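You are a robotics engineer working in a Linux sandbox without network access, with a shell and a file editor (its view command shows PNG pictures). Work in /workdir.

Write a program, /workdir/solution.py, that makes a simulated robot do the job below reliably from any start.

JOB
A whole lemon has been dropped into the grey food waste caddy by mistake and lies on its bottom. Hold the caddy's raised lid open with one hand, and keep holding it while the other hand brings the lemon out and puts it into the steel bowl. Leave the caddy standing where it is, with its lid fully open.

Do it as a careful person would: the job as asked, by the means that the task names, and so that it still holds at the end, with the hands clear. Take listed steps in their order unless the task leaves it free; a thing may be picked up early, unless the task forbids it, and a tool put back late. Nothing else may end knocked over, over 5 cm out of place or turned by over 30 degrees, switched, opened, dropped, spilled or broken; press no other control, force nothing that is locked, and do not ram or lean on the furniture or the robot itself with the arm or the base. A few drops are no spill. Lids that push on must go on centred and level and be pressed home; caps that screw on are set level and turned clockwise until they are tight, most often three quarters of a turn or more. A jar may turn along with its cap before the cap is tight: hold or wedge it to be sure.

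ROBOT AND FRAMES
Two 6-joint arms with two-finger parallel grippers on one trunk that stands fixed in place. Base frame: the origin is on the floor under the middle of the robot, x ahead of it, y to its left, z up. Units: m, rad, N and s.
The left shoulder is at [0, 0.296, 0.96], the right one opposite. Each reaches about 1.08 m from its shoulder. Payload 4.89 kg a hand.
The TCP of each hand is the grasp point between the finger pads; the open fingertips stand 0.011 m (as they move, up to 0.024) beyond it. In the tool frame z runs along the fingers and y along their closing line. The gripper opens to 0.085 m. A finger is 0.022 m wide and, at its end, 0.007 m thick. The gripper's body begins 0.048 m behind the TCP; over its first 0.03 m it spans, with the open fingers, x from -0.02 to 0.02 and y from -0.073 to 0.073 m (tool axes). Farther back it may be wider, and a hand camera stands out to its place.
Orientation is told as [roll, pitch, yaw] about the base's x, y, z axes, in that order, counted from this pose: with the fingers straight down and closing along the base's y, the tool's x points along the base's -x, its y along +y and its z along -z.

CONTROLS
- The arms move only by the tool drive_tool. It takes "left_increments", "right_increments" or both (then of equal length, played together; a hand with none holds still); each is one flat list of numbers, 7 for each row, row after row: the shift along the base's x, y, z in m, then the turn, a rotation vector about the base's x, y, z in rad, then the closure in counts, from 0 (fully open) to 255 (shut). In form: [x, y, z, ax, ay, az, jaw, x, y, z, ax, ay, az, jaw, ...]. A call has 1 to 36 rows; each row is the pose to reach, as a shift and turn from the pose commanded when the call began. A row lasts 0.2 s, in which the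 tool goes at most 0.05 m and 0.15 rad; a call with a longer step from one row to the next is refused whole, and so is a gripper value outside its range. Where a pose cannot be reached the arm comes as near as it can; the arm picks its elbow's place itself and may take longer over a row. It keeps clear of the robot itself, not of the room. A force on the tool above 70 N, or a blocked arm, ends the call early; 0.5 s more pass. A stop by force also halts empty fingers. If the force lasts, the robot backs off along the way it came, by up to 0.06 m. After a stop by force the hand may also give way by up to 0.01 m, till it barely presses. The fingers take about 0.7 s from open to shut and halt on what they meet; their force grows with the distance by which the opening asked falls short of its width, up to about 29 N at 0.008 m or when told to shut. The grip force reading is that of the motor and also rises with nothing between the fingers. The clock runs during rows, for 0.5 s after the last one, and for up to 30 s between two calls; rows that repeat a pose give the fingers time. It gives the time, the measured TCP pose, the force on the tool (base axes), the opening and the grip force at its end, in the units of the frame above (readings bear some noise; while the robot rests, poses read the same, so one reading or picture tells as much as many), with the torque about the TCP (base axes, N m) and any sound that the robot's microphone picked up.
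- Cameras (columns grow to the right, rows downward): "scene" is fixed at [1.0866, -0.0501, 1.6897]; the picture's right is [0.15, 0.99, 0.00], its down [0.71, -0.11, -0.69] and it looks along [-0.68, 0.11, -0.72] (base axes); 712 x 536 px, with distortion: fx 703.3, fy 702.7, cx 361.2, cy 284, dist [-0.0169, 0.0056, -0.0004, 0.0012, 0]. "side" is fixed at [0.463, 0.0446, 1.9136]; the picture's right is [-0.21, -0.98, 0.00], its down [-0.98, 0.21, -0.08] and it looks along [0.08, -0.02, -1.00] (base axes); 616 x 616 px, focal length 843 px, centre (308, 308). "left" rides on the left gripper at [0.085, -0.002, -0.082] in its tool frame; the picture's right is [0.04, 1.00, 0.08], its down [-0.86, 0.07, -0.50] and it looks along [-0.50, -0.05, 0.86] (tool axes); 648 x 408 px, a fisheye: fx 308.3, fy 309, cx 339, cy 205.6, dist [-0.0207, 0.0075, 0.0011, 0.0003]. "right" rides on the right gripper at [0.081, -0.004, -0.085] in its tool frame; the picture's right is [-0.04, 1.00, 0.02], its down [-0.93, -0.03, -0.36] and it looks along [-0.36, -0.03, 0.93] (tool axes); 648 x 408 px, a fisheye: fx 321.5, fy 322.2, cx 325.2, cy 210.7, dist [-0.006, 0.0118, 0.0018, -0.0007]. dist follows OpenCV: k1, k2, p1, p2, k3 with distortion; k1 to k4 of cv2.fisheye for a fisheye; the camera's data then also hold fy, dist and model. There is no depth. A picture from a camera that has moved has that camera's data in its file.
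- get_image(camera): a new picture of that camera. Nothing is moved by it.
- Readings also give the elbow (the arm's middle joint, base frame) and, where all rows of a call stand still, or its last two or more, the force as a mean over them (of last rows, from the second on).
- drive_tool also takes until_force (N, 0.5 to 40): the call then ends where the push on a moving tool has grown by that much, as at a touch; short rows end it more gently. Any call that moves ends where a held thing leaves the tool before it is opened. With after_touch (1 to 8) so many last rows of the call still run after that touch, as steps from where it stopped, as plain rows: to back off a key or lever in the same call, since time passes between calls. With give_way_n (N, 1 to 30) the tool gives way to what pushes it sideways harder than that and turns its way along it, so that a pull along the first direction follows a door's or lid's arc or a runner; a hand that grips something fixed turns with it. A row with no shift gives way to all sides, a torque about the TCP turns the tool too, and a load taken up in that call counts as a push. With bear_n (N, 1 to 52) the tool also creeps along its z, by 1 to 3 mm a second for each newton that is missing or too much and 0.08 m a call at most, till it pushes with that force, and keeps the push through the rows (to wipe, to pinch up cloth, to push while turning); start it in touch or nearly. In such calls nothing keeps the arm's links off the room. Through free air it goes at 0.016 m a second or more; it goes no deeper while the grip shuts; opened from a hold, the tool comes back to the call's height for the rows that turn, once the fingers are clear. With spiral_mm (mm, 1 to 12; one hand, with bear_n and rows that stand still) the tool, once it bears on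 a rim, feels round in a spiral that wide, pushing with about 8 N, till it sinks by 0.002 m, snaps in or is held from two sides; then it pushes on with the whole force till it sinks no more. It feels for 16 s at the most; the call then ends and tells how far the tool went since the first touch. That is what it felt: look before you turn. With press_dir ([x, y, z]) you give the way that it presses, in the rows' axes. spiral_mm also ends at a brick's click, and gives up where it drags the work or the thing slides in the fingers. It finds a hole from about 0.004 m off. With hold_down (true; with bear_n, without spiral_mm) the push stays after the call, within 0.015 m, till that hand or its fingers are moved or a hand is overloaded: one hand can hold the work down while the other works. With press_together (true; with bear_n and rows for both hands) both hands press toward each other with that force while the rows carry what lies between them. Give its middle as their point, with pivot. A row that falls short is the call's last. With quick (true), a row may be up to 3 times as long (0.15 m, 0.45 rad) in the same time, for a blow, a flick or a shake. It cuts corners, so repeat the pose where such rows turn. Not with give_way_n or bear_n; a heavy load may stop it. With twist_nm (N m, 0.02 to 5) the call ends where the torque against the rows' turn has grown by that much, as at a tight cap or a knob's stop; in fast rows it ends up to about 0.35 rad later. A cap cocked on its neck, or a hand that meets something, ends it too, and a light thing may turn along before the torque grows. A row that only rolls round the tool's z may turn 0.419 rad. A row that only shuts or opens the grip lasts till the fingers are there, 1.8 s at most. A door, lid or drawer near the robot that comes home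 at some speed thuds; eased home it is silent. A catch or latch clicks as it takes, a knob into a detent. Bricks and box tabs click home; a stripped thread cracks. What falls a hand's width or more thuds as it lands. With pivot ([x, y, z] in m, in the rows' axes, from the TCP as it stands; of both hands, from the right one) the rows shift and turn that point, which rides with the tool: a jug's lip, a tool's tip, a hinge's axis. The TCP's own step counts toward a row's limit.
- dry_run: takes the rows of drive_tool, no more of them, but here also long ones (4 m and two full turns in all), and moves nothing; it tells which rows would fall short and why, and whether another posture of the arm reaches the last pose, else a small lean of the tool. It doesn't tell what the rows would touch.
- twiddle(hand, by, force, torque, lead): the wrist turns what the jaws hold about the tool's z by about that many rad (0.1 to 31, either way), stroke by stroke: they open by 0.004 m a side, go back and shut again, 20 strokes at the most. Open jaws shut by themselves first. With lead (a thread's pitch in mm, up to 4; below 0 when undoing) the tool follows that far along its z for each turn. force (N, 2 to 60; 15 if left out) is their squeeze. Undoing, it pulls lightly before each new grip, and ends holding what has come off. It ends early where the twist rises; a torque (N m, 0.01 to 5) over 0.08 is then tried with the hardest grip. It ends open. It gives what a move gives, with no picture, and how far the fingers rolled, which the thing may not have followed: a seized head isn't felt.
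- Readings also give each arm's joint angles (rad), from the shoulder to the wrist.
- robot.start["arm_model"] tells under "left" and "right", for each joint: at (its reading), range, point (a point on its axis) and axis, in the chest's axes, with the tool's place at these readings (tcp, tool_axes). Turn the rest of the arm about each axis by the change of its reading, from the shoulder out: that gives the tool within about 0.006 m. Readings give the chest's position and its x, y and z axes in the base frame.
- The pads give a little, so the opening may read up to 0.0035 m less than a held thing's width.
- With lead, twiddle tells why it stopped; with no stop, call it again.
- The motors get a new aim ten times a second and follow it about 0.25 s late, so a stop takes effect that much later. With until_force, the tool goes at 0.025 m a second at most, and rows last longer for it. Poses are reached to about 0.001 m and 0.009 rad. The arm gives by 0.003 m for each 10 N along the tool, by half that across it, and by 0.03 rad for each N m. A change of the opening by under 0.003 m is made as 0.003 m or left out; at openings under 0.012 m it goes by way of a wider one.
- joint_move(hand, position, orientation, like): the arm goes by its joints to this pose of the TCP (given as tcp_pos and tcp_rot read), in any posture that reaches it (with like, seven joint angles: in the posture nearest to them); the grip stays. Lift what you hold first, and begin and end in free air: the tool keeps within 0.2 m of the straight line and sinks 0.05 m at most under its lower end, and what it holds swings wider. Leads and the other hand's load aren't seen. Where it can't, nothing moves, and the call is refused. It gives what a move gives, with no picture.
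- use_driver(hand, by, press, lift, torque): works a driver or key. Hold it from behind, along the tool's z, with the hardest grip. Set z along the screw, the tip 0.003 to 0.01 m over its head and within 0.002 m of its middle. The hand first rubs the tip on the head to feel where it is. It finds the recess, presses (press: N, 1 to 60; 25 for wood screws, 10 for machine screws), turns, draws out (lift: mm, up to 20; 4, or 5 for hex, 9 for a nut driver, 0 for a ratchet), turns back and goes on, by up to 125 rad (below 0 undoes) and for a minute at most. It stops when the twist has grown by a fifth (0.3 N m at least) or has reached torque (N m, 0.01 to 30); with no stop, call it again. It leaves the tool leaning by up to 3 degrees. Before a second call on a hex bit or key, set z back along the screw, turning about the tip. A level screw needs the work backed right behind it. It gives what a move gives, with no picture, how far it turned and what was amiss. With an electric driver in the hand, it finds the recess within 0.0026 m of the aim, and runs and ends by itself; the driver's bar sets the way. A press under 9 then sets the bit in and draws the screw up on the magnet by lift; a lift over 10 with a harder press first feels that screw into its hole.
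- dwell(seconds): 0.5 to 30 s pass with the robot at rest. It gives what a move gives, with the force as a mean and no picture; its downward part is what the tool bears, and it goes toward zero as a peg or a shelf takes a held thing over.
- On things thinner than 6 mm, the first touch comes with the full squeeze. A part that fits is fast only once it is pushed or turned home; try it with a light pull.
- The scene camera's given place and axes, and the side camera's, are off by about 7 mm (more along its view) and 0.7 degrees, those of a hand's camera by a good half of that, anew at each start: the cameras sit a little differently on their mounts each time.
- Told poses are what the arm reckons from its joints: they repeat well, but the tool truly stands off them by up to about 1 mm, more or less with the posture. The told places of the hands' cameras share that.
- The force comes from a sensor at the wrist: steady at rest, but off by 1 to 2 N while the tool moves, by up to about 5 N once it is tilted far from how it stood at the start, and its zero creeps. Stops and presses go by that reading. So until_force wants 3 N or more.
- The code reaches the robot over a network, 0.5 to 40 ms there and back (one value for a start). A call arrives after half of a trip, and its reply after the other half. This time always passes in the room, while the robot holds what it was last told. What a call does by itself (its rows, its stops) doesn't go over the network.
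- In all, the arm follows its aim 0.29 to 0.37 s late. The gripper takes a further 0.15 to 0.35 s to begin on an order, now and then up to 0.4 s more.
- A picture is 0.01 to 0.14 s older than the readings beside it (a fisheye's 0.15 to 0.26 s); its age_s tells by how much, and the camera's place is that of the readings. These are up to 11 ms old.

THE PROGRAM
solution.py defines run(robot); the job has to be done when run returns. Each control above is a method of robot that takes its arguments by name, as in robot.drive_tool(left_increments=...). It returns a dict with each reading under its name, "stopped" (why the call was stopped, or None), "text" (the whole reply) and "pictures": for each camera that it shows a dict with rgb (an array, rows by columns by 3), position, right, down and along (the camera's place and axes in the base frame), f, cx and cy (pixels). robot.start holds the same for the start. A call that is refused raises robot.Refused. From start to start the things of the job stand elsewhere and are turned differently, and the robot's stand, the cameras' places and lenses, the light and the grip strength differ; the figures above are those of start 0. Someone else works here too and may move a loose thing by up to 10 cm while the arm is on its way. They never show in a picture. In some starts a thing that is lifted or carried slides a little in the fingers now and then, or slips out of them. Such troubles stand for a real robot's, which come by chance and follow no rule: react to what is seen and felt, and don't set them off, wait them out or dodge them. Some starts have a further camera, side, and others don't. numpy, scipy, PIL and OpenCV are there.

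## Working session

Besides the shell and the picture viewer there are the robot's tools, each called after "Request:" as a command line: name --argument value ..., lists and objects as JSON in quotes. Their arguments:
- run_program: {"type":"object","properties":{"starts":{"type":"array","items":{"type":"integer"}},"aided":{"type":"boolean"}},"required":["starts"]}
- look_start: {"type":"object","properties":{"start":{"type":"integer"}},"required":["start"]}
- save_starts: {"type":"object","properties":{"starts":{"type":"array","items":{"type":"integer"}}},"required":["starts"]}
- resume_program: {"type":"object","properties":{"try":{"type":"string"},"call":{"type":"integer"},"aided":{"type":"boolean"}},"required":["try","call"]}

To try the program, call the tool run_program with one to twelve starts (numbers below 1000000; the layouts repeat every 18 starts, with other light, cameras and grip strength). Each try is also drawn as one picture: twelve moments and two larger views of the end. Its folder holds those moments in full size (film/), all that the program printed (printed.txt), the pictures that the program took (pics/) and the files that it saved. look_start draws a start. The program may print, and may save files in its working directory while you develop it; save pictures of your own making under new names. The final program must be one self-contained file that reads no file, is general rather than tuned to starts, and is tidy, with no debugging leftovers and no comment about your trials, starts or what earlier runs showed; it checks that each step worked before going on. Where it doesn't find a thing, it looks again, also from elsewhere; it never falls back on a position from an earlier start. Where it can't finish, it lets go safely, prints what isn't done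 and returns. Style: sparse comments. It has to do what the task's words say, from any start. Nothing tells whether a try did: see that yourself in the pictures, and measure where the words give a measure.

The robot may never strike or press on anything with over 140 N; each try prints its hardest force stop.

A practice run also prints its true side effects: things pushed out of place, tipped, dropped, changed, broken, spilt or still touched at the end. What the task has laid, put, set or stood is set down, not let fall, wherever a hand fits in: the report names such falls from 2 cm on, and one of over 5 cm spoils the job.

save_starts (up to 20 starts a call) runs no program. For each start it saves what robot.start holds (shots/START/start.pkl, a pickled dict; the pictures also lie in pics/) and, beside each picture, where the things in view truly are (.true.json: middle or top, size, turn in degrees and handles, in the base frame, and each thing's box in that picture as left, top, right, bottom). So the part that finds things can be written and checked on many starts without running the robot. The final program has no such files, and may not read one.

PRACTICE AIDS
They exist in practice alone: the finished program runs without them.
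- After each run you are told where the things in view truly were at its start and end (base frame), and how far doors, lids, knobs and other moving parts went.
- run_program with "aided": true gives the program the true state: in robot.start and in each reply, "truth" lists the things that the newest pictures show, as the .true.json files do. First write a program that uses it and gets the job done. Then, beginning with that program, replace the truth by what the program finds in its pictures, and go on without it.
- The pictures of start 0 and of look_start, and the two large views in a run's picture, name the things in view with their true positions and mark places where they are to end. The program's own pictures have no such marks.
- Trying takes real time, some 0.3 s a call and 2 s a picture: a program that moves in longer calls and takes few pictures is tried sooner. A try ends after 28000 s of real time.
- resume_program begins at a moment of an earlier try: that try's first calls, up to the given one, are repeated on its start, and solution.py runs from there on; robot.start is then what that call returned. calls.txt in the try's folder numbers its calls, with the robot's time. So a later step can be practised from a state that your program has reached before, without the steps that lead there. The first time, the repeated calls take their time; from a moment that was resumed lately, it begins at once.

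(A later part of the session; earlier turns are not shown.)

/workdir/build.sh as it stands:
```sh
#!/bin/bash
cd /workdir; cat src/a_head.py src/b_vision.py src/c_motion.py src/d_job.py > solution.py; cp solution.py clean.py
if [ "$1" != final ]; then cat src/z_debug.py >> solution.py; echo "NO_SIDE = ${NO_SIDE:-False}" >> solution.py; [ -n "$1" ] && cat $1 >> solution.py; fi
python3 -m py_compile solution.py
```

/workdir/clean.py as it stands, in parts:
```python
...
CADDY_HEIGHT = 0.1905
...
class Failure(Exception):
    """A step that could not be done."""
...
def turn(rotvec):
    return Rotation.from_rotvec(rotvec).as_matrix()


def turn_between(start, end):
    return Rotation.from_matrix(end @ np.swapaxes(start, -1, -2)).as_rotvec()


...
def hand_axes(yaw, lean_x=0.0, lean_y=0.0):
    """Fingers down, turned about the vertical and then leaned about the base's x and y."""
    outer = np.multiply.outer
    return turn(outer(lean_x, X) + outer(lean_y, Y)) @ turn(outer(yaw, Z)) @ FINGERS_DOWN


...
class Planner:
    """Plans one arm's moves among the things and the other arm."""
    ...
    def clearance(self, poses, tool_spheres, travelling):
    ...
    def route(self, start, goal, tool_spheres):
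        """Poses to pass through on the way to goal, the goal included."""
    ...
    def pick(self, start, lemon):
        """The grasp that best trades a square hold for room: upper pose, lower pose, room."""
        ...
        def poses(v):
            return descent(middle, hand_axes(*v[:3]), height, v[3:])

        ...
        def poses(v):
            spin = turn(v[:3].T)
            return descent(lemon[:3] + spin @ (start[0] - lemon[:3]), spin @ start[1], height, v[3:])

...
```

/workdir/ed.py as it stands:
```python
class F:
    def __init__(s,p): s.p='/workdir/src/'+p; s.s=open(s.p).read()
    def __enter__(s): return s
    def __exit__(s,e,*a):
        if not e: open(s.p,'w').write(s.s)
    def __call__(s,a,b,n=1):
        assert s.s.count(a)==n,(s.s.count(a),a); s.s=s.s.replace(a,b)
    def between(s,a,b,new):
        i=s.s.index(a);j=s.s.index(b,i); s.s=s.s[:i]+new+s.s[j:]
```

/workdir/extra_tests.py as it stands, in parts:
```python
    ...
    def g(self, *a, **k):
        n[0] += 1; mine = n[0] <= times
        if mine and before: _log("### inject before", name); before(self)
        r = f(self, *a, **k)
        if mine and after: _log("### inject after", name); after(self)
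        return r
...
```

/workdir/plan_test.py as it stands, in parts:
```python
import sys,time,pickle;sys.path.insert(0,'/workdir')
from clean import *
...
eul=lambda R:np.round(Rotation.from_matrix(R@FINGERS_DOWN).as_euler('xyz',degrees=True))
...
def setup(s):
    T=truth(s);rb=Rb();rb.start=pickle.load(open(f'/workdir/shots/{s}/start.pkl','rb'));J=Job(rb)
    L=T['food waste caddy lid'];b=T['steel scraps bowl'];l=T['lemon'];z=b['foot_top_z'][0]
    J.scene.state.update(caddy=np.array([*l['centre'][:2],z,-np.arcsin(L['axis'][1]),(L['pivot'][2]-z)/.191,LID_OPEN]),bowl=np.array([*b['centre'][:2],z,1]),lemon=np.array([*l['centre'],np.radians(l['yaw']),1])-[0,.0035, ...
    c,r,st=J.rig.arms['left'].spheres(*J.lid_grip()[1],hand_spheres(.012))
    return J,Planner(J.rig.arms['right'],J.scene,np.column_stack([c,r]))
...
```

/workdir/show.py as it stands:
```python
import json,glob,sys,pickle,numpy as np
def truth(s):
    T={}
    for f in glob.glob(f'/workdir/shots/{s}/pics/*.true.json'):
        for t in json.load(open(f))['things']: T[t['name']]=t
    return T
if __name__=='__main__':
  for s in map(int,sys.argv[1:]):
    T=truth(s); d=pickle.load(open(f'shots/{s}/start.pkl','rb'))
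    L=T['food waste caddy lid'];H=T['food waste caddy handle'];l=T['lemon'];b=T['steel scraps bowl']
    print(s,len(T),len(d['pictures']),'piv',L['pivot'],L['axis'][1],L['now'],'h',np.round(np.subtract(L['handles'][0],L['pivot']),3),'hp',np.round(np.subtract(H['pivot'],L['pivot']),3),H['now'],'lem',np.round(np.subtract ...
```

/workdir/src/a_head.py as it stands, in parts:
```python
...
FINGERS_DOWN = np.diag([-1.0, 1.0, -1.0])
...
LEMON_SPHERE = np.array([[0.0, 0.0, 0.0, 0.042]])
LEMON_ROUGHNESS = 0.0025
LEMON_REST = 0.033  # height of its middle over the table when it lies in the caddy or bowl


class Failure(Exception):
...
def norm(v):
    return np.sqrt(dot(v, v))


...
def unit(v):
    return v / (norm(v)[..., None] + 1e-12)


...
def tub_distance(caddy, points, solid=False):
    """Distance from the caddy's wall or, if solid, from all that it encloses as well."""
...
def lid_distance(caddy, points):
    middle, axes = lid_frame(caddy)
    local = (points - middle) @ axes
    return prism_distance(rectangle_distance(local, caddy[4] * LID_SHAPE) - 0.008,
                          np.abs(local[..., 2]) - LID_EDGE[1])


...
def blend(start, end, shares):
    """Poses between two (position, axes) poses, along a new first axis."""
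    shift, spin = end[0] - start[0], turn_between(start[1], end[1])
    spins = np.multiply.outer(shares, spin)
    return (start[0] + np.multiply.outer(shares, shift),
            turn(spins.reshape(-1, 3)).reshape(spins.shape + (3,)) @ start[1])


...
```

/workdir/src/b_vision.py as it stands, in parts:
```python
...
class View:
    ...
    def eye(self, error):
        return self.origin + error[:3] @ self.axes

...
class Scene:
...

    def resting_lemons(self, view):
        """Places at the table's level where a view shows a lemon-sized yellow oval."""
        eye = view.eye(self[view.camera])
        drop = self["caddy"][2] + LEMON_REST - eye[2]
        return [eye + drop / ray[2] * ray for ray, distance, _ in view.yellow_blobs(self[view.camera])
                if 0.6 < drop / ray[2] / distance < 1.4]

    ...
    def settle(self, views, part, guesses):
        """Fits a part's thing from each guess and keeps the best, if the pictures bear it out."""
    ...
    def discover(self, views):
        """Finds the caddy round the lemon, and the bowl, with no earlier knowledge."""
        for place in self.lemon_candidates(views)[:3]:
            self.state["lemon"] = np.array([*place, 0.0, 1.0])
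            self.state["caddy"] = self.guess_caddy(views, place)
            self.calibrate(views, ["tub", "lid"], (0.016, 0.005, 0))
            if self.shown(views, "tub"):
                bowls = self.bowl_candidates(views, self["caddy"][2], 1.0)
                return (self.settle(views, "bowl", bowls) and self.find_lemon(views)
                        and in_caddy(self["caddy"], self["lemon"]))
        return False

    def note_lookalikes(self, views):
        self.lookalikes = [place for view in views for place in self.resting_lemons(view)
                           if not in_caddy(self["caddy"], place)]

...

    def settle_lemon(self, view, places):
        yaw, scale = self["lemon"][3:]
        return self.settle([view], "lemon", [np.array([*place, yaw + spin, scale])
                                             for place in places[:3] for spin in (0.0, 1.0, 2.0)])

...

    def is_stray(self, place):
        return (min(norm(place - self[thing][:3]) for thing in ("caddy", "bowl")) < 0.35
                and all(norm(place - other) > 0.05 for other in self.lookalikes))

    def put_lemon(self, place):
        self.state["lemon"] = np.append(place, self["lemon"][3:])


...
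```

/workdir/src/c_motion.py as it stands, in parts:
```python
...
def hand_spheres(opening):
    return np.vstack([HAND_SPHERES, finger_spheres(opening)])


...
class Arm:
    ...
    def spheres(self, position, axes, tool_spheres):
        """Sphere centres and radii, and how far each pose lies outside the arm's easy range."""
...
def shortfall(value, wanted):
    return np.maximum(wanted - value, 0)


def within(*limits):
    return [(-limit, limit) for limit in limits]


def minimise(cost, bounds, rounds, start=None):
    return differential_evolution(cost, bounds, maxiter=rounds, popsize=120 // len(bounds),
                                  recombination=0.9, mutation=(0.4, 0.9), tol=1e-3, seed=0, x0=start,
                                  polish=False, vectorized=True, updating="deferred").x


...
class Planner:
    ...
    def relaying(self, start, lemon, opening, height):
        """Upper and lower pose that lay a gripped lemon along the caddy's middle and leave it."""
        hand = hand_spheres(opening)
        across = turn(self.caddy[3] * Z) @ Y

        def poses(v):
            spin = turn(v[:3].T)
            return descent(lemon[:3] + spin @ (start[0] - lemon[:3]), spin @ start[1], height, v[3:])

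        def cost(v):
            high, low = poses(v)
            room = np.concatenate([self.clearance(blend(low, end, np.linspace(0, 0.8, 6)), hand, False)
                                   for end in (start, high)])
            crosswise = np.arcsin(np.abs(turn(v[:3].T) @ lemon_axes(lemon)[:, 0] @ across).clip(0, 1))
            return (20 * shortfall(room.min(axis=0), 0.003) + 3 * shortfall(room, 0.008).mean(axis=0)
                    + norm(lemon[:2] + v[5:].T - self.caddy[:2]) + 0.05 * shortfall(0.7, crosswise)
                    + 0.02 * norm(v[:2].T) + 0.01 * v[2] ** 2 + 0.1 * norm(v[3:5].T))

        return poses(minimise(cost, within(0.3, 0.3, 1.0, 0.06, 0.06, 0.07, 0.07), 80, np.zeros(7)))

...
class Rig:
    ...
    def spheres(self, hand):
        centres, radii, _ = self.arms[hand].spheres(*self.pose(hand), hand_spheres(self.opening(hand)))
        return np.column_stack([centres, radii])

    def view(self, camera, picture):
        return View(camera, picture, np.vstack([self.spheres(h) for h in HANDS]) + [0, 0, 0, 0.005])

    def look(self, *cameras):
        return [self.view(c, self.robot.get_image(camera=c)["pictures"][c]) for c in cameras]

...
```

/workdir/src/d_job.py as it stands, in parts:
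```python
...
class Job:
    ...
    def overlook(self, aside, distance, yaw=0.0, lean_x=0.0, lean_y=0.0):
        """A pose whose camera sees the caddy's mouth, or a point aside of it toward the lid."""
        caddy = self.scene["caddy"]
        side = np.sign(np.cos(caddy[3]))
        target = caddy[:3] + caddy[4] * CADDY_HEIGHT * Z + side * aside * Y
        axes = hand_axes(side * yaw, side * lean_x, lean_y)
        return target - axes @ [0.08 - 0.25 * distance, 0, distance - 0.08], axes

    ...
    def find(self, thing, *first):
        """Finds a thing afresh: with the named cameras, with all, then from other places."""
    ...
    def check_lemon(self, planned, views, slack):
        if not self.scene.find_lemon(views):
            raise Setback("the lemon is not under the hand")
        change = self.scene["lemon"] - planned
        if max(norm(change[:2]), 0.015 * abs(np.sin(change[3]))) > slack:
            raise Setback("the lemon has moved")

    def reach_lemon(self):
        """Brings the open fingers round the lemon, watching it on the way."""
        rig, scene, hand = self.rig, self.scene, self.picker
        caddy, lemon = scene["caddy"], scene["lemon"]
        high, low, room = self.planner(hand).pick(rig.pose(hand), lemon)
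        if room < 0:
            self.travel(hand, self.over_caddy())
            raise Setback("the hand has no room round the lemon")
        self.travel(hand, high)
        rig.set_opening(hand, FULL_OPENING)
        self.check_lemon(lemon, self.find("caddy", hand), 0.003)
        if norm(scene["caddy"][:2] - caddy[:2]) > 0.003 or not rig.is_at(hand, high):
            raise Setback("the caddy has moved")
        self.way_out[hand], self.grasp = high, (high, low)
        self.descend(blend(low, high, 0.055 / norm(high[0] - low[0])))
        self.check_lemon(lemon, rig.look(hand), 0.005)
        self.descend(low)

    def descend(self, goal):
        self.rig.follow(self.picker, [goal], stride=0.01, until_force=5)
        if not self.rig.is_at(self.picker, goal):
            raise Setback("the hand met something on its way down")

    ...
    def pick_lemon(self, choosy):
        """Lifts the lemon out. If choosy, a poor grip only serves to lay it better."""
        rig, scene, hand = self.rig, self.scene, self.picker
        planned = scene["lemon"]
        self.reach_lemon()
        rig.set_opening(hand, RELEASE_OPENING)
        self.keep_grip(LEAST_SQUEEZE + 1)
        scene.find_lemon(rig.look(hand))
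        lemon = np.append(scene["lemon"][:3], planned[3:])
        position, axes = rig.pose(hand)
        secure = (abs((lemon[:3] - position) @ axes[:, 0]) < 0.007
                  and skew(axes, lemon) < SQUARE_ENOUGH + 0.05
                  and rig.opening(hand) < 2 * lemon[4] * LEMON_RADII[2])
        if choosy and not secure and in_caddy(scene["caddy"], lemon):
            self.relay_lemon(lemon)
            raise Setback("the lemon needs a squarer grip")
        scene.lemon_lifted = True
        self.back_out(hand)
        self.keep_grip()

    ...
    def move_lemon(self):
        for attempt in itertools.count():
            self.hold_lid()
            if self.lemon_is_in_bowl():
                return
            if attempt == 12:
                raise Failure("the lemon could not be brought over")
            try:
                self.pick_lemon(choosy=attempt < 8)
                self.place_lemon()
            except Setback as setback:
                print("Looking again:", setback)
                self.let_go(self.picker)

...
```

```bash
cd /workdir && cat > /tmp/e.py <<'E'
import sys; sys.path.insert(0,'/workdir')
from ed import F
with F('a_head.py') as f:
    f('''LEMON_REST = 0.033  # height of its middle over the table when it lies in the caddy or bowl
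''','''LEMON_REST = 0.033  # height of its middle over the table when it lies in the caddy or bowl
STRAY_REST = 0.027  # the same when it lies on the table
''')
with F('b_vision.py') as f:
    f('''    def resting_lemons(self, view):
        """Places at the table's level where a view shows a lemon-sized yellow oval."""''','''    def resting_lemons(self, view, rest):
        """Places, rest above the table, where a view shows a lemon-sized yellow oval."""''')
    f('self["caddy"][2] + LEMON_REST - eye[2]','self["caddy"][2] + rest - eye[2]')
    f('''for view in views for place in self.resting_lemons(view)
''','''for view in views for place in self.resting_lemons(view, STRAY_REST)
''')
    f.between('    def settle_lemon(','    def is_stray','''    def settle_lemon(self, view, rest, admissible):
        places = list(filter(admissible, self.resting_lemons(view, rest)))
        yaw, scale = self["lemon"][3:]
        return self.settle([view], "lemon", [np.array([*place, yaw + spin, scale])
                                             for place in places[:3] for spin in (0.0, 1.0, 2.0)])

    def find_lemon(self, views):
        """Looks in the caddy and, once it has been lifted, in the bowl and on the table."""
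        views = sorted(views, key=lambda view: norm(view.origin - self["lemon"][:3]))
        if any(self.settle_lemon(view, LEMON_REST, self.in_caddy) for view in views):
            return True
        if not self.lemon_lifted:
            return False
        for place in map(self.yellow_in_bowl, views):
            if place is not None:
                self.put_lemon(place)
                return True
        return any(self.settle_lemon(view, STRAY_REST, self.is_stray) for view in views)

    def in_caddy(self, place):
        return in_caddy(self["caddy"], place)

''')
    f('''if not in_caddy(self["caddy"], place)]''','''if not self.in_caddy(place)]''')
    f('''in_caddy(self["caddy"], self["lemon"]))''','''self.in_caddy(self["lemon"]))''')
with F('c_motion.py') as f:
    f('0.05 * shortfall(0.7, crosswise)','0.05 * np.abs(crosswise - 0.7)')
    f('''"""Upper and lower pose that lay a gripped lemon along the caddy's middle and leave it."""''','''"""Upper and lower pose that lay a gripped lemon diagonally in the caddy's middle."""''')
with F('d_job.py') as f:
    f('def reach_lemon(self):','def reach_lemon(self, choosy):')
    f('self.reach_lemon()','self.reach_lemon(choosy)')
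    f('''        self.check_lemon(lemon, self.find("caddy", hand), 0.003)
        if norm(scene["caddy"][:2] - caddy[:2]) > 0.003 or''','''        slack = 0.003 if choosy else 0.008
        self.check_lemon(lemon, self.find("caddy", hand), slack)
        if norm(scene["caddy"][:2] - caddy[:2]) > slack or''')
    f('''        self.descend(blend(low, high, 0.055 / norm(high[0] - low[0])))
        self.check_lemon(lemon, rig.look(hand), 0.005)
''','''        if choosy:
            self.descend(blend(low, high, 0.055 / norm(high[0] - low[0])))
            self.check_lemon(lemon, rig.look(hand), 0.005)
''')
    f('''if choosy and not secure and in_caddy(scene["caddy"], lemon):''','''if choosy and not secure:''')
    f('''choosy=attempt < 8)''','''choosy=attempt < 8 and self.scene.in_caddy(self.scene["lemon"]))''')
E
python3 /tmp/e.py && ./build.sh && cat > /tmp/t2.py <<'E'
import sys; sys.path.insert(0,'/workdir')
from plan_test import *
J,P=setup(10)
E_=lambda *a:Rotation.from_euler('xyz',a,degrees=True).as_matrix()@FINGERS_DOWN
s=(np.array([0.5917,-0.2691,1.0784])+ (P.caddy[:3]-[.604,-.257,.833]),E_(-2,6,-96)); g=P.place(s)[0]; print(P.caddy,g[0],eul(g[1]))
sp=np.vstack([hand_spheres(.054),LEMON_SPHERE])
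def parts(pose):
    c,r,st=P.arm.spheres(*pose,sp)
    ap=(norm(c[:,None]-P.other_arm[:,:3])-P.other_arm[:,3]-r[:,None]); i,j=np.unravel_index(ap.argmin(),ap.shape)
    f=lambda d:f"{(d-r).min():.3f}@{(d-r).argmin()}"
    return f"tub {f(tub_distance(P.caddy,c,True))} lid {f(lid_distance(P.caddy,c)-.01)} floor {f(c[:,2]-P.table-.08*(c[:,0]>.25))} apart {ap.min()-.032:.3f}@{i},{j} strain {st:.3f}"
for k in np.arange(0,.35,.04): print(round(k,2),parts((g[0]+k*unit((P.arm.base-g[0])*[1,1,0]),g[1])))
for k in np.arange(0,.3,.04): print(round(k,2),parts((g[0]-k*X,g[1])))
E
python3 /tmp/t2.py
```

```text
[ 0.604 -0.257  0.833 -0.1    0.953  1.885] [0.553 0.284 0.978] [  2.  -1. -96.]
0.0 tub 0.197@8 lid 0.059@14 floor 0.023@74 apart 0.011@25,16 strain 0.000
0.04 tub 0.223@14 lid 0.064@15 floor 0.023@74 apart 0.001@16,25 strain 0.000
0.08 tub 0.229@16 lid 0.064@16 floor 0.023@74 apart -0.005@16,48 strain 0.000
0.12 tub 0.221@20 lid 0.051@20 floor 0.023@74 apart -0.009@17,48 strain 0.000
0.16 tub 0.204@20 lid 0.029@20 floor 0.023@74 apart -0.029@20,48 strain 0.000
0.2 tub 0.192@20 lid 0.022@20 floor 0.023@74 apart -0.030@20,48 strain 0.000
0.24 tub 0.186@20 lid 0.032@20 floor 0.023@74 apart -0.007@20,47 strain 0.000
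0.28 tub 0.186@20 lid 0.053@20 floor 0.023@74 apart 0.023@20,47 strain 0.000
0.32 tub 0.191@20 lid 0.084@20 floor 0.023@74 apart 0.035@37,25 strain 0.000
0.0 tub 0.197@8 lid 0.059@14 floor 0.023@74 apart 0.011@25,16 strain 0.000
0.04 tub 0.228@13 lid 0.083@14 floor 0.023@74 apart 0.007@16,25 strain 0.000
0.08 tub 0.250@14 lid 0.105@15 floor 0.023@74 apart 0.005@16,25 strain 0.000
0.12 tub 0.269@14 lid 0.127@15 floor 0.023@74 apart 0.006@26,14 strain 0.002
0.16 tub 0.287@15 lid 0.150@16 floor 0.023@74 apart 0.004@37,13 strain 0.006
0.2 tub 0.304@15 lid 0.172@16 floor 0.023@74 apart -0.005@37,12 strain 0.010
0.24 tub 0.322@15 lid 0.195@16 floor 0.023@74 apart -0.011@37,11 strain 0.014
0.28 tub 0.340@15 lid 0.219@16 floor 0.023@74 apart -0.031@25,4 strain 0.017
```

```bash
cd /workdir && cat > route_test.py <<'E'
import os; os.environ['OMP_NUM_THREADS']='1'; os.environ['OPENBLAS_NUM_THREADS']='1'
from plan_test import *
from multiprocessing import Pool
def one(a):
    k,s,yaw,moved=a
    J,P=setup(s); rng=np.random.default_rng(k); c=P.caddy
    if moved:
        while True:
            d=rng.uniform(-.1,.1,2); loc=(P.bowl[:3]+[*d,0]-c[:3])@turn(c[3]*Z)
            if norm(d)<.1 and -.09<loc[0]<.04 and loc[1]>.25: break
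        P.bowl[:2]+=d
    sp=np.vstack([hand_spheres(.054),LEMON_SPHERE])
    cand=[(c[:3]+[0,-.008,c[4]*CADDY_HEIGHT+.065],hand_axes(np.radians(yaw),lx,ly)) for ly in (.1,0,-.1,.2) for lx in (0,.1)]
    st=max(cand,key=lambda p:min(.012,P.clearance(p,sp,True)))
    if P.clearance(st,sp,True)<.003: return f"{s} yaw {yaw} skip"
    hi,lo,room=P.place(st); o=f"{s} yaw {yaw} bowl {((P.bowl[:3]-c[:3])@turn(c[3]*Z))[:2]} -> {eul(hi[1])} {room:.4f} {P.clearance(hi,sp,True):.3f}"
    for a,b,q in ((st,hi,sp),(hi,J.overlook(0.0,0.28,*J.CLOSE_LOOKS[1]),hand_spheres(.075))):
        t=time.time()
        try:
            path=[a]+P.route(a,b,q); r=min(P.clearance(blend(x,y,np.linspace(0,1,30)),q,True).min() for x,y in zip(path,path[1:]))
            o+=f" | {r:.3f} len {sum(norm(y[0]-x[0]) for x,y in zip(path,path[1:])):.2f} tilt {max(np.degrees(np.arccos(-p[1][2,2])) for p in path):.0f}"
        except Failure: o+=" | FAIL"
        o+=f" {time.time()-t:.0f}s"
    return o
if __name__=='__main__':
    seed,n,moved=map(int,sys.argv[1:4]); rng=np.random.default_rng(seed)
    cases=[(seed*1000+k,k%18,int(rng.choice([-135,-96,-96,-45,0,45,90,135])),moved) for k in range(n)]
    with Pool(2) as p:
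        for o in p.imap(one,cases): print(o,flush=True)
E
time python3 route_test.py 0 36 0
```

```text
0 yaw 90 bowl [-0.039  0.383] -> [ -4. -21.  -5.] 0.0076 0.008 | 0.008 len 0.60 tilt 62 4s | 0.008 len 0.54 tilt 57 4s
1 yaw 45 bowl [-0.064  0.435] -> [ -3. -10.  -2.] 0.0099 0.011 | 0.009 len 0.68 tilt 55 4s | 0.011 len 0.62 tilt 40 5s
2 yaw 0 bowl [-0.059  0.384] -> [ -1. -20. -21.] 0.0080 0.010 | 0.010 len 0.65 tilt 42 4s | 0.010 len 0.57 tilt 46 5s
3 yaw -96 bowl [-0.08  0.34] -> [  4. -18. -50.] 0.0084 0.008 | 0.008 len 0.66 tilt 56 4s | 0.008 len 0.55 tilt 55 4s
4 yaw -96 bowl [-0.005  0.482] -> [  8. -20.  17.] 0.0083 0.008 | 0.008 len 0.80 tilt 42 4s | 0.008 len 0.63 tilt 43 5s
5 yaw -135 bowl [-0.051  0.356] -> [  4. -25. -48.] 0.0068 0.007 | 0.007 len 0.68 tilt 58 4s | 0.007 len 0.55 tilt 66 5s
6 yaw -135 bowl [-0.068  0.304] -> [  4. -28. -52.] 0.0059 0.006 | 0.006 len 0.67 tilt 60 5s | 0.006 len 0.52 tilt 58 5s
7 yaw -135 bowl [-0.07   0.503] -> [  6.  14. -97.] 0.0093 0.010 | 0.010 len 0.71 tilt 36 4s | 0.010 len 0.63 tilt 42 4s
8 yaw -96 bowl [-0.076  0.308] -> [  3. -25. -51.] 0.0069 0.007 | 0.007 len 0.71 tilt 62 4s | 0.007 len 0.49 tilt 56 5s
9 yaw 90 bowl [-0.016  0.415] -> [ -5. -26. -13.] 0.0066 0.007 | 0.007 len 0.69 tilt 58 4s | 0.007 len 0.63 tilt 58 5s
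10 yaw 45 bowl [-0.061  0.491] -> [-2. -0. 46.] 0.0106 0.011 | 0.011 len 0.78 tilt 46 4s | 0.011 len 0.73 tilt 44 5s
11 yaw 135 bowl [-0.05   0.379] -> [ -2.  20. 147.] 0.0078 0.008 | 0.008 len 0.65 tilt 59 4s | 0.008 len 0.59 tilt 56 5s
12 yaw 0 bowl [-0.065  0.399] -> [ -1. -18. -26.] 0.0083 0.009 | 0.009 len 0.64 tilt 45 4s | 0.009 len 0.57 tilt 54 5s
13 yaw 0 bowl [-0.009  0.49 ] -> [ -2. -15. -22.] 0.0088 0.012 | 0.012 len 0.76 tilt 51 4s | 0.012 len 0.66 tilt 44 4s
14 yaw 135 bowl [-0.057  0.49 ] -> [  0.  10. 139.] 0.0098 0.015 | 0.014 len 0.68 tilt 50 4s | 0.015 len 0.63 tilt 39 4s
15 yaw 45 bowl [-0.074  0.438] -> [-4. -4.  9.] 0.0106 0.012 | 0.012 len 0.66 tilt 42 4s | 0.012 len 0.60 tilt 33 4s
16 yaw 45 bowl [-0.042  0.311] -> [ -2. -32. -23.] 0.0050 0.005 | 0.005 len 0.59 tilt 65 4s | 0.005 len 0.51 tilt 68 4s
17 yaw 0 bowl [-0.062  0.397] -> [ -2. -18. -26.] 0.0083 0.008 | 0.008 len 0.65 tilt 51 4s | 0.008 len 0.58 tilt 51 4s
0 yaw 0 bowl [-0.039  0.383] -> [ -1. -21. -31.] 0.0075 0.008 | 0.008 len 0.63 tilt 50 4s | 0.008 len 0.56 tilt 56 4s
1 yaw 135 bowl [-0.064  0.435] -> [ -1.  10. 141.] 0.0098 0.011 | 0.011 len 0.66 tilt 51 4s | 0.011 len 0.59 tilt 43 4s
2 yaw -96 bowl [-0.059  0.384] -> [  4. -20. -59.] 0.0080 0.010 | 0.010 len 0.63 tilt 43 4s | 0.010 len 0.53 tilt 47 4s
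3 yaw 90 bowl [-0.08  0.34] -> [ -7. -18. -13.] 0.0086 0.009 | 0.009 len 0.60 tilt 51 4s | 0.009 len 0.53 tilt 52 5s
4 yaw 45 bowl [-0.005  0.482] -> [ -1. -20.  39.] 0.0077 0.008 | 0.008 len 0.71 tilt 46 4s | 0.008 len 0.63 tilt 52 4s
5 yaw -135 bowl [-0.051  0.356] -> [  4. -25. -48.] 0.0068 0.007 | 0.007 len 0.68 tilt 58 4s | 0.007 len 0.55 tilt 66 4s
6 yaw -45 bowl [-0.068  0.304] -> [  1. -28. -45.] 0.0058 0.006 | 0.006 len 0.61 tilt 57 4s | 0.006 len 0.52 tilt 58 4s
7 yaw 90 bowl [-0.07   0.503] -> [ -3. -15.  68.] 0.0090 0.009 | 0.009 len 0.71 tilt 35 4s | 0.009 len 0.63 tilt 37 4s
8 yaw 0 bowl [-0.076  0.308] -> [ -2. -25. -38.] 0.0068 0.009 | 0.009 len 0.56 tilt 56 4s | 0.009 len 0.50 tilt 58 4s
9 yaw -135 bowl [-0.016  0.415] -> [  5. -23. -59.] 0.0071 0.012 | 0.012 len 0.70 tilt 44 3s | 0.012 len 0.59 tilt 52 4s
10 yaw 90 bowl [-0.061  0.491] -> [-2.  1. 90.] 0.0106 0.011 | 0.011 len 0.76 tilt 47 4s | 0.011 len 0.66 tilt 56 4s
11 yaw 45 bowl [-0.05   0.379] -> [ -3. -20. -13.] 0.0079 0.008 | 0.008 len 0.64 tilt 50 3s | 0.008 len 0.56 tilt 51 4s
12 yaw 90 bowl [-0.065  0.399] -> [ -5. -18.   3.] 0.0083 0.008 | 0.008 len 0.63 tilt 59 3s | 0.008 len 0.57 tilt 55 4s
13 yaw -96 bowl [-0.009  0.49 ] -> [  3. -14. -65.] 0.0091 0.012 | 0.012 len 0.75 tilt 47 4s | 0.012 len 0.63 tilt 47 4s
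14 yaw -135 bowl [-0.057  0.49 ] -> [ 10.  -6. -96.] 0.0108 0.015 | 0.013 len 0.71 tilt 47 3s | 0.015 len 0.61 tilt 37 4s
15 yaw 90 bowl [-0.074  0.438] -> [-5.  3. 94.] 0.0107 0.012 | 0.012 len 0.67 tilt 44 3s | 0.012 len 0.59 tilt 38 4s
16 yaw -135 bowl [-0.042  0.311] -> [  5. -31. -34.] 0.0049 0.005 | 0.005 len 0.68 tilt 65 4s | 0.005 len 0.52 tilt 72 4s
17 yaw 0 bowl [-0.062  0.397] -> [ -2. -18. -26.] 0.0083 0.008 | 0.008 len 0.65 tilt 51 4s | 0.008 len 0.58 tilt 51 4s
real	2m54.720s
user	4m48.516s
sys	0m49.703s
```

```bash
cd /workdir && cat > /tmp/e.py <<'E'
import sys; sys.path.insert(0,'/workdir')
from ed import F
with F('c_motion.py') as f:
    f('''def minimise(cost, bounds, rounds, start=None):
    return differential_evolution(cost, bounds, maxiter=rounds, popsize=120 // len(bounds),
                                  recombination=0.9, mutation=(0.4, 0.9), tol=1e-3, seed=0, x0=start,
                                  polish=False, vectorized=True, updating="deferred").x''','''def minimise(cost, bounds, rounds, start=None):
    return differential_evolution(cost, bounds, maxiter=rounds, popsize=120 // len(bounds),
                                  recombination=0.9, mutation=(0.4, 0.9), tol=1e-3, seed=rounds,
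                                  x0=start, polish=False, vectorized=True, updating="deferred").x''')
    f('for rounds in (40, 120):','for rounds in (40, 60, 80, 100, 140):')
    f('within(2.6, 0.8, 0.8,','within(1.15, 0.8, 0.8,')
E
python3 /tmp/e.py && ./build.sh && time python3 route_test.py 1 72 1 > /tmp/r1.txt; grep -c . /tmp/r1.txt; awk '{print}' /tmp/r1.txt | grep "FAIL\| [0-9][0-9]s\| [6-9]s\|-0.0[0-9]* -\?0.0[0-9]* |\|0.00[0-3][0-9] "
```

```text
72
5 yaw -96 bowl [-0.005  0.328] -> [  2. -37. -58.] 0.0029 0.006 | 0.006 len 0.74 tilt 64 4s | 0.006 len 0.57 tilt 71 4s
6 yaw 90 bowl [-0.005  0.277] -> [ -4. -42. -25.] 0.0007 0.003 | 0.003 len 0.69 tilt 60 4s | 0.003 len 0.58 tilt 59 4s
1 yaw -135 bowl [-0.07   0.501] -> [  1.  -0. -66.] 0.0106 0.011 | 0.011 len 0.72 tilt 40 20s | 0.011 len 0.61 tilt 42 4s
9 yaw 90 bowl [0.007 0.319] -> [ -2. -42. -25.] 0.0011 0.004 | 0.004 len 0.66 tilt 59 3s | 0.004 len 0.58 tilt 61 4s
5 yaw 90 bowl [0.031 0.345] -> [ -3. -40. -32.] 0.0019 0.006 | 0.006 len 0.67 tilt 57 3s | 0.006 len 0.60 tilt 59 4s
10 yaw -135 bowl [-0.03   0.488] -> [  2.  -7. -66.] 0.0103 0.011 | FAIL 24s | 0.011 len 0.63 tilt 47 4s
12 yaw 45 bowl [-0.013  0.327] -> [ -3. -36. -29.] 0.0035 0.009 | 0.009 len 0.62 tilt 52 4s | 0.009 len 0.54 tilt 57 4s
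5 yaw 135 bowl [-0.057  0.32 ] -> [  5. -30. -67.] 0.0054 0.006 | FAIL 37s | 0.006 len 0.55 tilt 59 4s
6 yaw -45 bowl [0.018 0.301] -> [  1. -44. -34.] 0.0007 0.007 | 0.007 len 0.63 tilt 58 4s | 0.007 len 0.54 tilt 59 4s
8 yaw -96 bowl [-0.024  0.278] -> [  4. -37. -40.] 0.0032 0.003 | 0.003 len 0.75 tilt 69 4s | 0.003 len 0.51 tilt 58 4s
10 yaw -45 bowl [-0.077  0.418] -> [  3. -13. -25.] 0.0095 0.010 | FAIL 21s | 0.009 len 0.60 tilt 53 4s
16 yaw 90 bowl [-0.003  0.3  ] -> [ -3. -41. -16.] 0.0017 0.002 | 0.002 len 0.73 tilt 72 4s | 0.002 len 0.57 tilt 63 4s
real	5m58.065s
user	9m59.716s
sys	1m39.566s
```

```bash
cd /workdir && cat > /tmp/t3.py <<'E'
import sys; sys.path.insert(0,'/workdir')
import route_test as RT, clean
from plan_test import *
rng=np.random.default_rng(1)
cases=[(1000+k,k%18,int(rng.choice([-135,-96,-96,-45,0,45,90,135])),1) for k in range(72)]
lines=open('/tmp/r1.txt').read().split('\n')
oc=Planner.clearance
def cl(self,poses,sp,tr):
    r=oc(self,poses,sp,tr)
    if np.shape(r)==(30,): print('   seg',poses[0][0]-self.caddy[:3],eul(poses[1][0]),'min %.4f@%d ends %.4f'%(r.min(),r.argmin(),r[0]))
    return r
Planner.clearance=cl
for c,l in zip(cases,lines):
    if 'FAIL' in l: print(c); print(RT.one(c))
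E
python3 /tmp/t3.py
```

```text
(1046, 10, -135, 1)
   seg [ 0.    -0.008  0.247] [  -4.   -4. -135.] min 0.0230@0 ends 0.0230
   seg [-0.152  0.004  0.262] [  11.   11. -119.] min 0.0264@9 ends 0.0513
   seg [-0.225  0.295  0.149] [ 49.   4. -78.] min 0.0052@21 ends 0.0268
   seg [ 0.    -0.008  0.247] [  -4.   -4. -135.] min 0.0230@0 ends 0.0230
   seg [-0.14  -0.016  0.26 ] [  18.   -5. -126.] min 0.0191@6 ends 0.0440
   seg [-0.194  0.172  0.149] [  51.  -31. -107.] min 0.0041@25 ends 0.0266
   seg [ 0.    -0.008  0.247] [  -4.   -4. -135.] min 0.0230@0 ends 0.0230
   seg [-0.151  0.014  0.261] [   7.   11. -127.] min 0.0253@9 ends 0.0506
   seg [-0.226  0.284  0.149] [ 47.   9. -91.] min 0.0052@21 ends 0.0266
   seg [ 0.    -0.008  0.247] [  -4.   -4. -135.] min 0.0230@0 ends 0.0230
   seg [-0.148 -0.014  0.26 ] [  13.   -5. -122.] min 0.0232@14 ends 0.0477
   seg [-0.192  0.198  0.149] [  50.  -33. -100.] min 0.0043@25 ends 0.0273
   seg [ 0.    -0.008  0.247] [  -4.   -4. -135.] min 0.0230@0 ends 0.0230
   seg [-0.151  0.01   0.262] [   8.   11. -123.] min 0.0248@9 ends 0.0512
   seg [-0.223  0.288  0.149] [ 48.   7. -86.] min 0.0052@21 ends 0.0267
   seg [-0.037  0.522  0.145] [  2.  -7. -66.] min 0.0105@0 ends 0.0105
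   seg [-0.027  0.5    0.135] [ 26. -40. -59.] min 0.0205@23 ends 0.0250
   seg [-0.158  0.114  0.321] [ 16. -32. -16.] min 0.0254@5 ends 0.0327
   seg [-0.037  0.522  0.145] [  2.  -7. -66.] min 0.0105@0 ends 0.0105
   seg [-0.027  0.5    0.135] [ 26. -40. -59.] min 0.0205@23 ends 0.0250
   seg [-0.158  0.114  0.321] [ 16. -32. -16.] min 0.0254@5 ends 0.0327
10 yaw -135 bowl [-0.03   0.488] -> [  2.  -7. -66.] 0.0103 0.011 | FAIL 24s | 0.011 len 0.63 tilt 47 4s
(1059, 5, 135, 1)
   seg [ 0.    -0.008  0.257] [  4.  -4. 135.] min 0.0230@0 ends 0.0230
   seg [-0.161  0.015  0.282] [ 10.  24. 128.] min -0.0300@20 ends 0.0430
   seg [-0.241  0.254  0.151] [ 58. -18. -88.] min 0.0055@29 ends 0.0294
   seg [ 0.    -0.008  0.257] [  4.  -4. 135.] min 0.0230@0 ends 0.0230
   seg [-0.243 -0.038  0.275] [ 32.  21. 137.] min -0.0300@17 ends 0.0430
   seg [-0.231  0.092  0.213] [ 57. -16. -79.] min -0.0044@26 ends 0.0430
   seg [ 0.    -0.008  0.257] [  4.  -4. 135.] min 0.0230@0 ends 0.0230
   seg [-0.201  0.072  0.297] [-28. -30. 139.] min -0.0009@27 ends 0.0430
   seg [-0.164  0.379  0.152] [ 47. -38. -85.] min 0.0055@29 ends 0.0302
   seg [ 0.    -0.008  0.257] [  4.  -4. 135.] min 0.0230@0 ends 0.0230
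   seg [-0.213  0.056  0.276] [  5.  35. 135.] min -0.0300@17 ends 0.0430
   seg [-0.093  0.349  0.153] [ 62. -22. -82.] min 0.0055@29 ends 0.0307
   seg [ 0.    -0.008  0.257] [  4.  -4. 135.] min 0.0230@0 ends 0.0230
   seg [-0.17   0.031  0.312] [  8.  32. 127.] min -0.0299@17 ends 0.0320
   seg [-0.219  0.177  0.159] [ 61. -17. -79.] min 0.0020@27 ends 0.0368
   seg [-0.048  0.346  0.145] [  5. -30. -67.] min 0.0055@0 ends 0.0055
   seg [-0.118  0.365  0.135] [ 11. -58. -54.] min 0.0250@26 ends 0.0252
   seg [-0.162  0.1    0.305] [  0. -38. -10.] min 0.0264@3 ends 0.0292
   seg [-0.048  0.346  0.145] [  5. -30. -67.] min 0.0055@0 ends 0.0055
   seg [-0.118  0.365  0.135] [ 11. -58. -54.] min 0.0250@26 ends 0.0252
   seg [-0.162  0.1    0.305] [  0. -38. -10.] min 0.0264@3 ends 0.0292
5 yaw 135 bowl [-0.057  0.32 ] -> [  5. -30. -67.] 0.0054 0.006 | FAIL 33s | 0.006 len 0.55 tilt 59 4s
(1064, 10, -45, 1)
   seg [ 0.    -0.008  0.247] [ -4.   4. -45.] min 0.0230@0 ends 0.0230
   seg [-0.169  0.071  0.262] [ 14. -14. -42.] min 0.0244@6 ends 0.0368
   seg [-0.192  0.246  0.15 ] [ 41. -39. -44.] min 0.0058@27 ends 0.0280
   seg [ 0.    -0.008  0.247] [ -4.   4. -45.] min 0.0230@0 ends 0.0230
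   seg [-0.163  0.069  0.261] [ 19. -12. -45.] min 0.0245@7 ends 0.0337
   seg [-0.203  0.205  0.152] [ 47. -33. -49.] min 0.0050@27 ends 0.0298
   seg [ 0.    -0.008  0.247] [ -4.   4. -45.] min 0.0230@0 ends 0.0230
   seg [-0.161  0.063  0.261] [ 18. -14. -42.] min 0.0253@7 ends 0.0352
   seg [-0.208  0.189  0.152] [ 43. -37. -46.] min 0.0051@27 ends 0.0300
   seg [ 0.    -0.008  0.247] [ -4.   4. -45.] min 0.0230@0 ends 0.0230
   seg [-0.169  0.07   0.261] [ 15. -16. -41.] min 0.0239@6 ends 0.0376
   seg [-0.19   0.268  0.151] [ 36. -41. -43.] min 0.0063@27 ends 0.0294
   seg [ 0.    -0.008  0.247] [ -4.   4. -45.] min 0.0230@0 ends 0.0230
   seg [-0.165  0.069  0.261] [ 22. -16. -43.] min 0.0251@7 ends 0.0350
   seg [-0.202  0.208  0.152] [ 47. -34. -47.] min 0.0050@27 ends 0.0299
   seg [-0.077  0.471  0.145] [  3. -13. -25.] min 0.0091@1 ends 0.0095
   seg [-0.112  0.275  0.124] [  6. -52. -14.] min 0.0251@0 ends 0.0251
   seg [-0.164  0.096  0.255] [  4. -37.  -8.] min 0.0257@6 ends 0.0371
   seg [-0.077  0.471  0.145] [  3. -13. -25.] min 0.0091@1 ends 0.0095
   seg [-0.112  0.275  0.124] [  6. -52. -14.] min 0.0251@0 ends 0.0251
   seg [-0.164  0.096  0.255] [  4. -37.  -8.] min 0.0257@6 ends 0.0371
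10 yaw -45 bowl [-0.077  0.418] -> [  3. -13. -25.] 0.0095 0.010 | FAIL 19s | 0.009 len 0.60 tilt 53 4s
```

```bash
cd /workdir && cat > /tmp/e.py <<'E'
import sys; sys.path.insert(0,'/workdir')
from ed import F
with F('a_head.py') as f:
    f('''def hand_axes(''','''def hand_yaw(axes):
    return np.arctan2(-axes[0, 1] - axes[1, 0], axes[1, 1] - axes[0, 0])


def hand_axes(''')
with F('c_motion.py') as f:
    f.between('    def route(','    def pick(','''    def route(self, start, goal, tool_spheres):
        """Poses to pass through on the way to goal, the goal included."""
        def room(path, steps):
            legs = [blend(a, b, np.linspace(0, 1, steps)) for a, b in zip(path, path[1:])]
            return np.concatenate([self.clearance(leg, tool_spheres, True) for leg in legs])

        straight = room([start, goal], 40)
        least = min(0.02, straight[0], straight[-1]) - 0.002
        if straight.min() >= least:
            return [goal]

        # The wrist cannot pass a yaw of half a turn, so it may have to go the long way round.
        shares, swing = [0.25, 0.75], (hand_yaw(goal[1]) - hand_yaw(start[1])) * Z
        places, axes = blend(start, (goal[0], turn(-swing) @ goal[1]), shares)
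        axes = turn(np.outer(shares, swing)) @ axes

        def detour(v):
            stops = zip(places, axes, (v[:6].T, v[6:].T))
            return [start, *((p + d[..., :3], turn(d[..., 3:]) @ a) for p, a, d in stops), goal]

        def cost(v):
            path = detour(v)
            length = sum(np.hypot(norm(b[0] - a[0]), 0.2 * norm(turn_between(a[1], b[1])))
                         for a, b in zip(path, path[1:]))
            gaps = room(path, 9)
            return length + (9 * shortfall(gaps, 0.025) + 100 * shortfall(gaps, least)).sum(axis=0)

        bounds = 2 * within(0.25, 0.25, 0.25, 0.8, 0.8, 0.8)
        for rounds in (40, 60, 80, 100, 140):
            path = detour(minimise(cost, bounds, rounds, np.zeros(12)))
            if room(path, 30).min() >= min(least, 0.005):
                return path[1:]
        raise Failure("no clear way for the arm was found")

''')
    f('''+ 0.5 * norm(turn_between(start[1], axes)) ** 2)''','''+ 0.5 * (v[0] - hand_yaw(start[1])) ** 2)''')
    f('''+ 0.4 * norm(turn_between(start[1], axes)))''','''+ 0.4 * np.abs(v[0] - hand_yaw(start[1])))''')
with F('d_job.py') as f:
    f('''            if room < 0:
                raise Failure("the arm has no room over the bowl")''','''            if room < -0.004:
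                raise Failure("the arm has no room over the bowl")''')
E
grep -q "def hand_yaw" src/a_head.py || python3 /tmp/e.py; ./build.sh && python3 -c "
import sys; sys.path.insert(0,'/workdir')
from clean import *
print([round(hand_yaw(hand_axes(y,.3,-.5)),3) for y in (-2.5,-1,0,1,2.5)])" && time python3 route_test.py 1 72 1 > /tmp/r1.txt; grep -c . /tmp/r1.txt; grep "FAIL\| [0-9][0-9]s\| [7-9]s" /tmp/r1.txt
```

```text
[np.float64(-2.5), np.float64(-1.0), np.float64(0.0), np.float64(1.0), np.float64(2.5)]
72
real	5m36.024s
user	9m18.103s
sys	1m39.891s
```

```bash
cd /workdir && ls && cat build.sh && wc -l src/*.py && cat extra_tests.py
```

```text
__pycache__
build.sh
calib_check.py
clean.py
dev.py
ed.py
extra_slip.py
extra_tests.py
hold.py
lid_check.py
pics
pics.py
plan_test.py
replay.py
route_test.py
runs
shots
show.py
solution.py
src
start0
stray_test.py
summ.py
topview.py
#!/bin/bash
cd /workdir; cat src/a_head.py src/b_vision.py src/c_motion.py src/d_job.py > solution.py; cp solution.py clean.py
if [ "$1" != final ]; then cat src/z_debug.py >> solution.py; echo "NO_SIDE = ${NO_SIDE:-False}" >> solution.py; [ -n "$1" ] && cat $1 >> solution.py; fi
python3 -m py_compile solution.py
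  283 src/a_head.py
  401 src/b_vision.py
  307 src/c_motion.py
  346 src/d_job.py
   57 src/z_debug.py
 1394 total


import os
def _scenario(robot):
    lem = [t for t in robot.start["truth"] if t["name"] == "steel scraps bowl"][0]["centre"]
    return SCEN
def _secret_open(job):
    rig = job.rig; keep = rig.asked[job.picker]
    rig.set_opening(job.picker, 0.085); rig.set_opening(job.picker, keep)
def _once(cls, name, before=None, after=None, times=1):
    f = getattr(cls, name); n = [0]
    def g(self, *a, **k):
        n[0] += 1; mine = n[0] <= times
        if mine and before: _log("### inject before", name); before(self)
        r = f(self, *a, **k)
        if mine and after: _log("### inject after", name); after(self)
        return r
    setattr(cls, name, g)
def _shift(things, d, yaw=0):
    def f(job):
        sc = job.scene if isinstance(job, Job) else job
        for t in things:
            s = sc[t].copy(); s[:2] += d
            if t == "caddy": s[3] += yaw
            sc.state[t] = s
    return f
def _lay_at(offset):
    def f(job):
        rig, h = job.rig, job.picker
        lem = np.array([*(job.scene["bowl"][:3] + [*offset, LEMON_REST]), 0.9, 1])
        high, low, room = job.planner(h).pick(rig.pose(h), lem)
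        job.travel(h, high)
        rig.follow(h, [blend(low, high, 0.15)], 0.01, until_force=5)
        keep = rig.asked[h]; rig.set_opening(h, 0.08)
        rig.follow(h, [high], 0.02); rig.set_opening(h, keep)
    return f
def _drop_off(d):
    def f(job):
        p, a = job.rig.pose(job.picker)
        job.rig.follow(job.picker, [(np.array([*(job.scene["caddy"][:2] + d), p[2]]), a)], 0.02)
        _secret_open(job)
    return f
def _fail(job): raise Failure("staged")
def _tilt_lid(job):
    job.hold_lid()
    for angle in np.radians([104, 100, 96, 92]):
        job.rig.follow(job.holder, [job.lid_grip(angle)[1]], 0.005)
    job.scene["caddy"][5] = angle
    job.way_out[job.holder] = job.lid_grip()[0]
    job.let_go(job.holder); job.rig.wait(2)
def _setup(s):
    _log("### scenario", s); print("scenario", s)
    if s == "A":
        _once(Job, "survey", after=_shift(["caddy", "lemon"], [0.05, -0.07], 0.2))
        _once(Scene, "find_bowl", after=_shift(["bowl"], [-0.03, 0.08]))
    if s == "A2":
        _once(Job, "survey", after=_shift(["caddy", "lemon"], [-0.04, 0.08], -0.2))
        _once(Job, "place_lemon", before=_shift(["bowl"], [0.07, -0.07]))
    if s == "C": _once(Job, "place_lemon", before=_secret_open)
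    if s == "C2": _once(Job, "place_lemon", before=_drop_off(np.array([-0.055, 0.03])))
    if s == "C3": _once(Job, "place_lemon", before=_drop_off(np.array([0.055, -0.045])))
    if s == "D": _once(Job, "place_lemon", before=_lay_at([-0.05, -0.13]))
    if s == "D2": _once(Job, "place_lemon", before=_lay_at([-0.03, 0.14]))
    if s == "E": _once(Job, "lower_lemon", before=_secret_open)
    if s == "F": _once(Job, "survey", after=_tilt_lid)
    if s == "G": _once(Job, "lower_lemon", before=_fail)
_dbg = run
def run(robot):
    _setup(SCEN[int(os.getcwd().split("start")[-1])])
    _dbg(robot)
SCEN = {20: "A", 22: "D", 23: "D2", 25: "F", 26: "C3", 28: "E", 29: "C2"}
```

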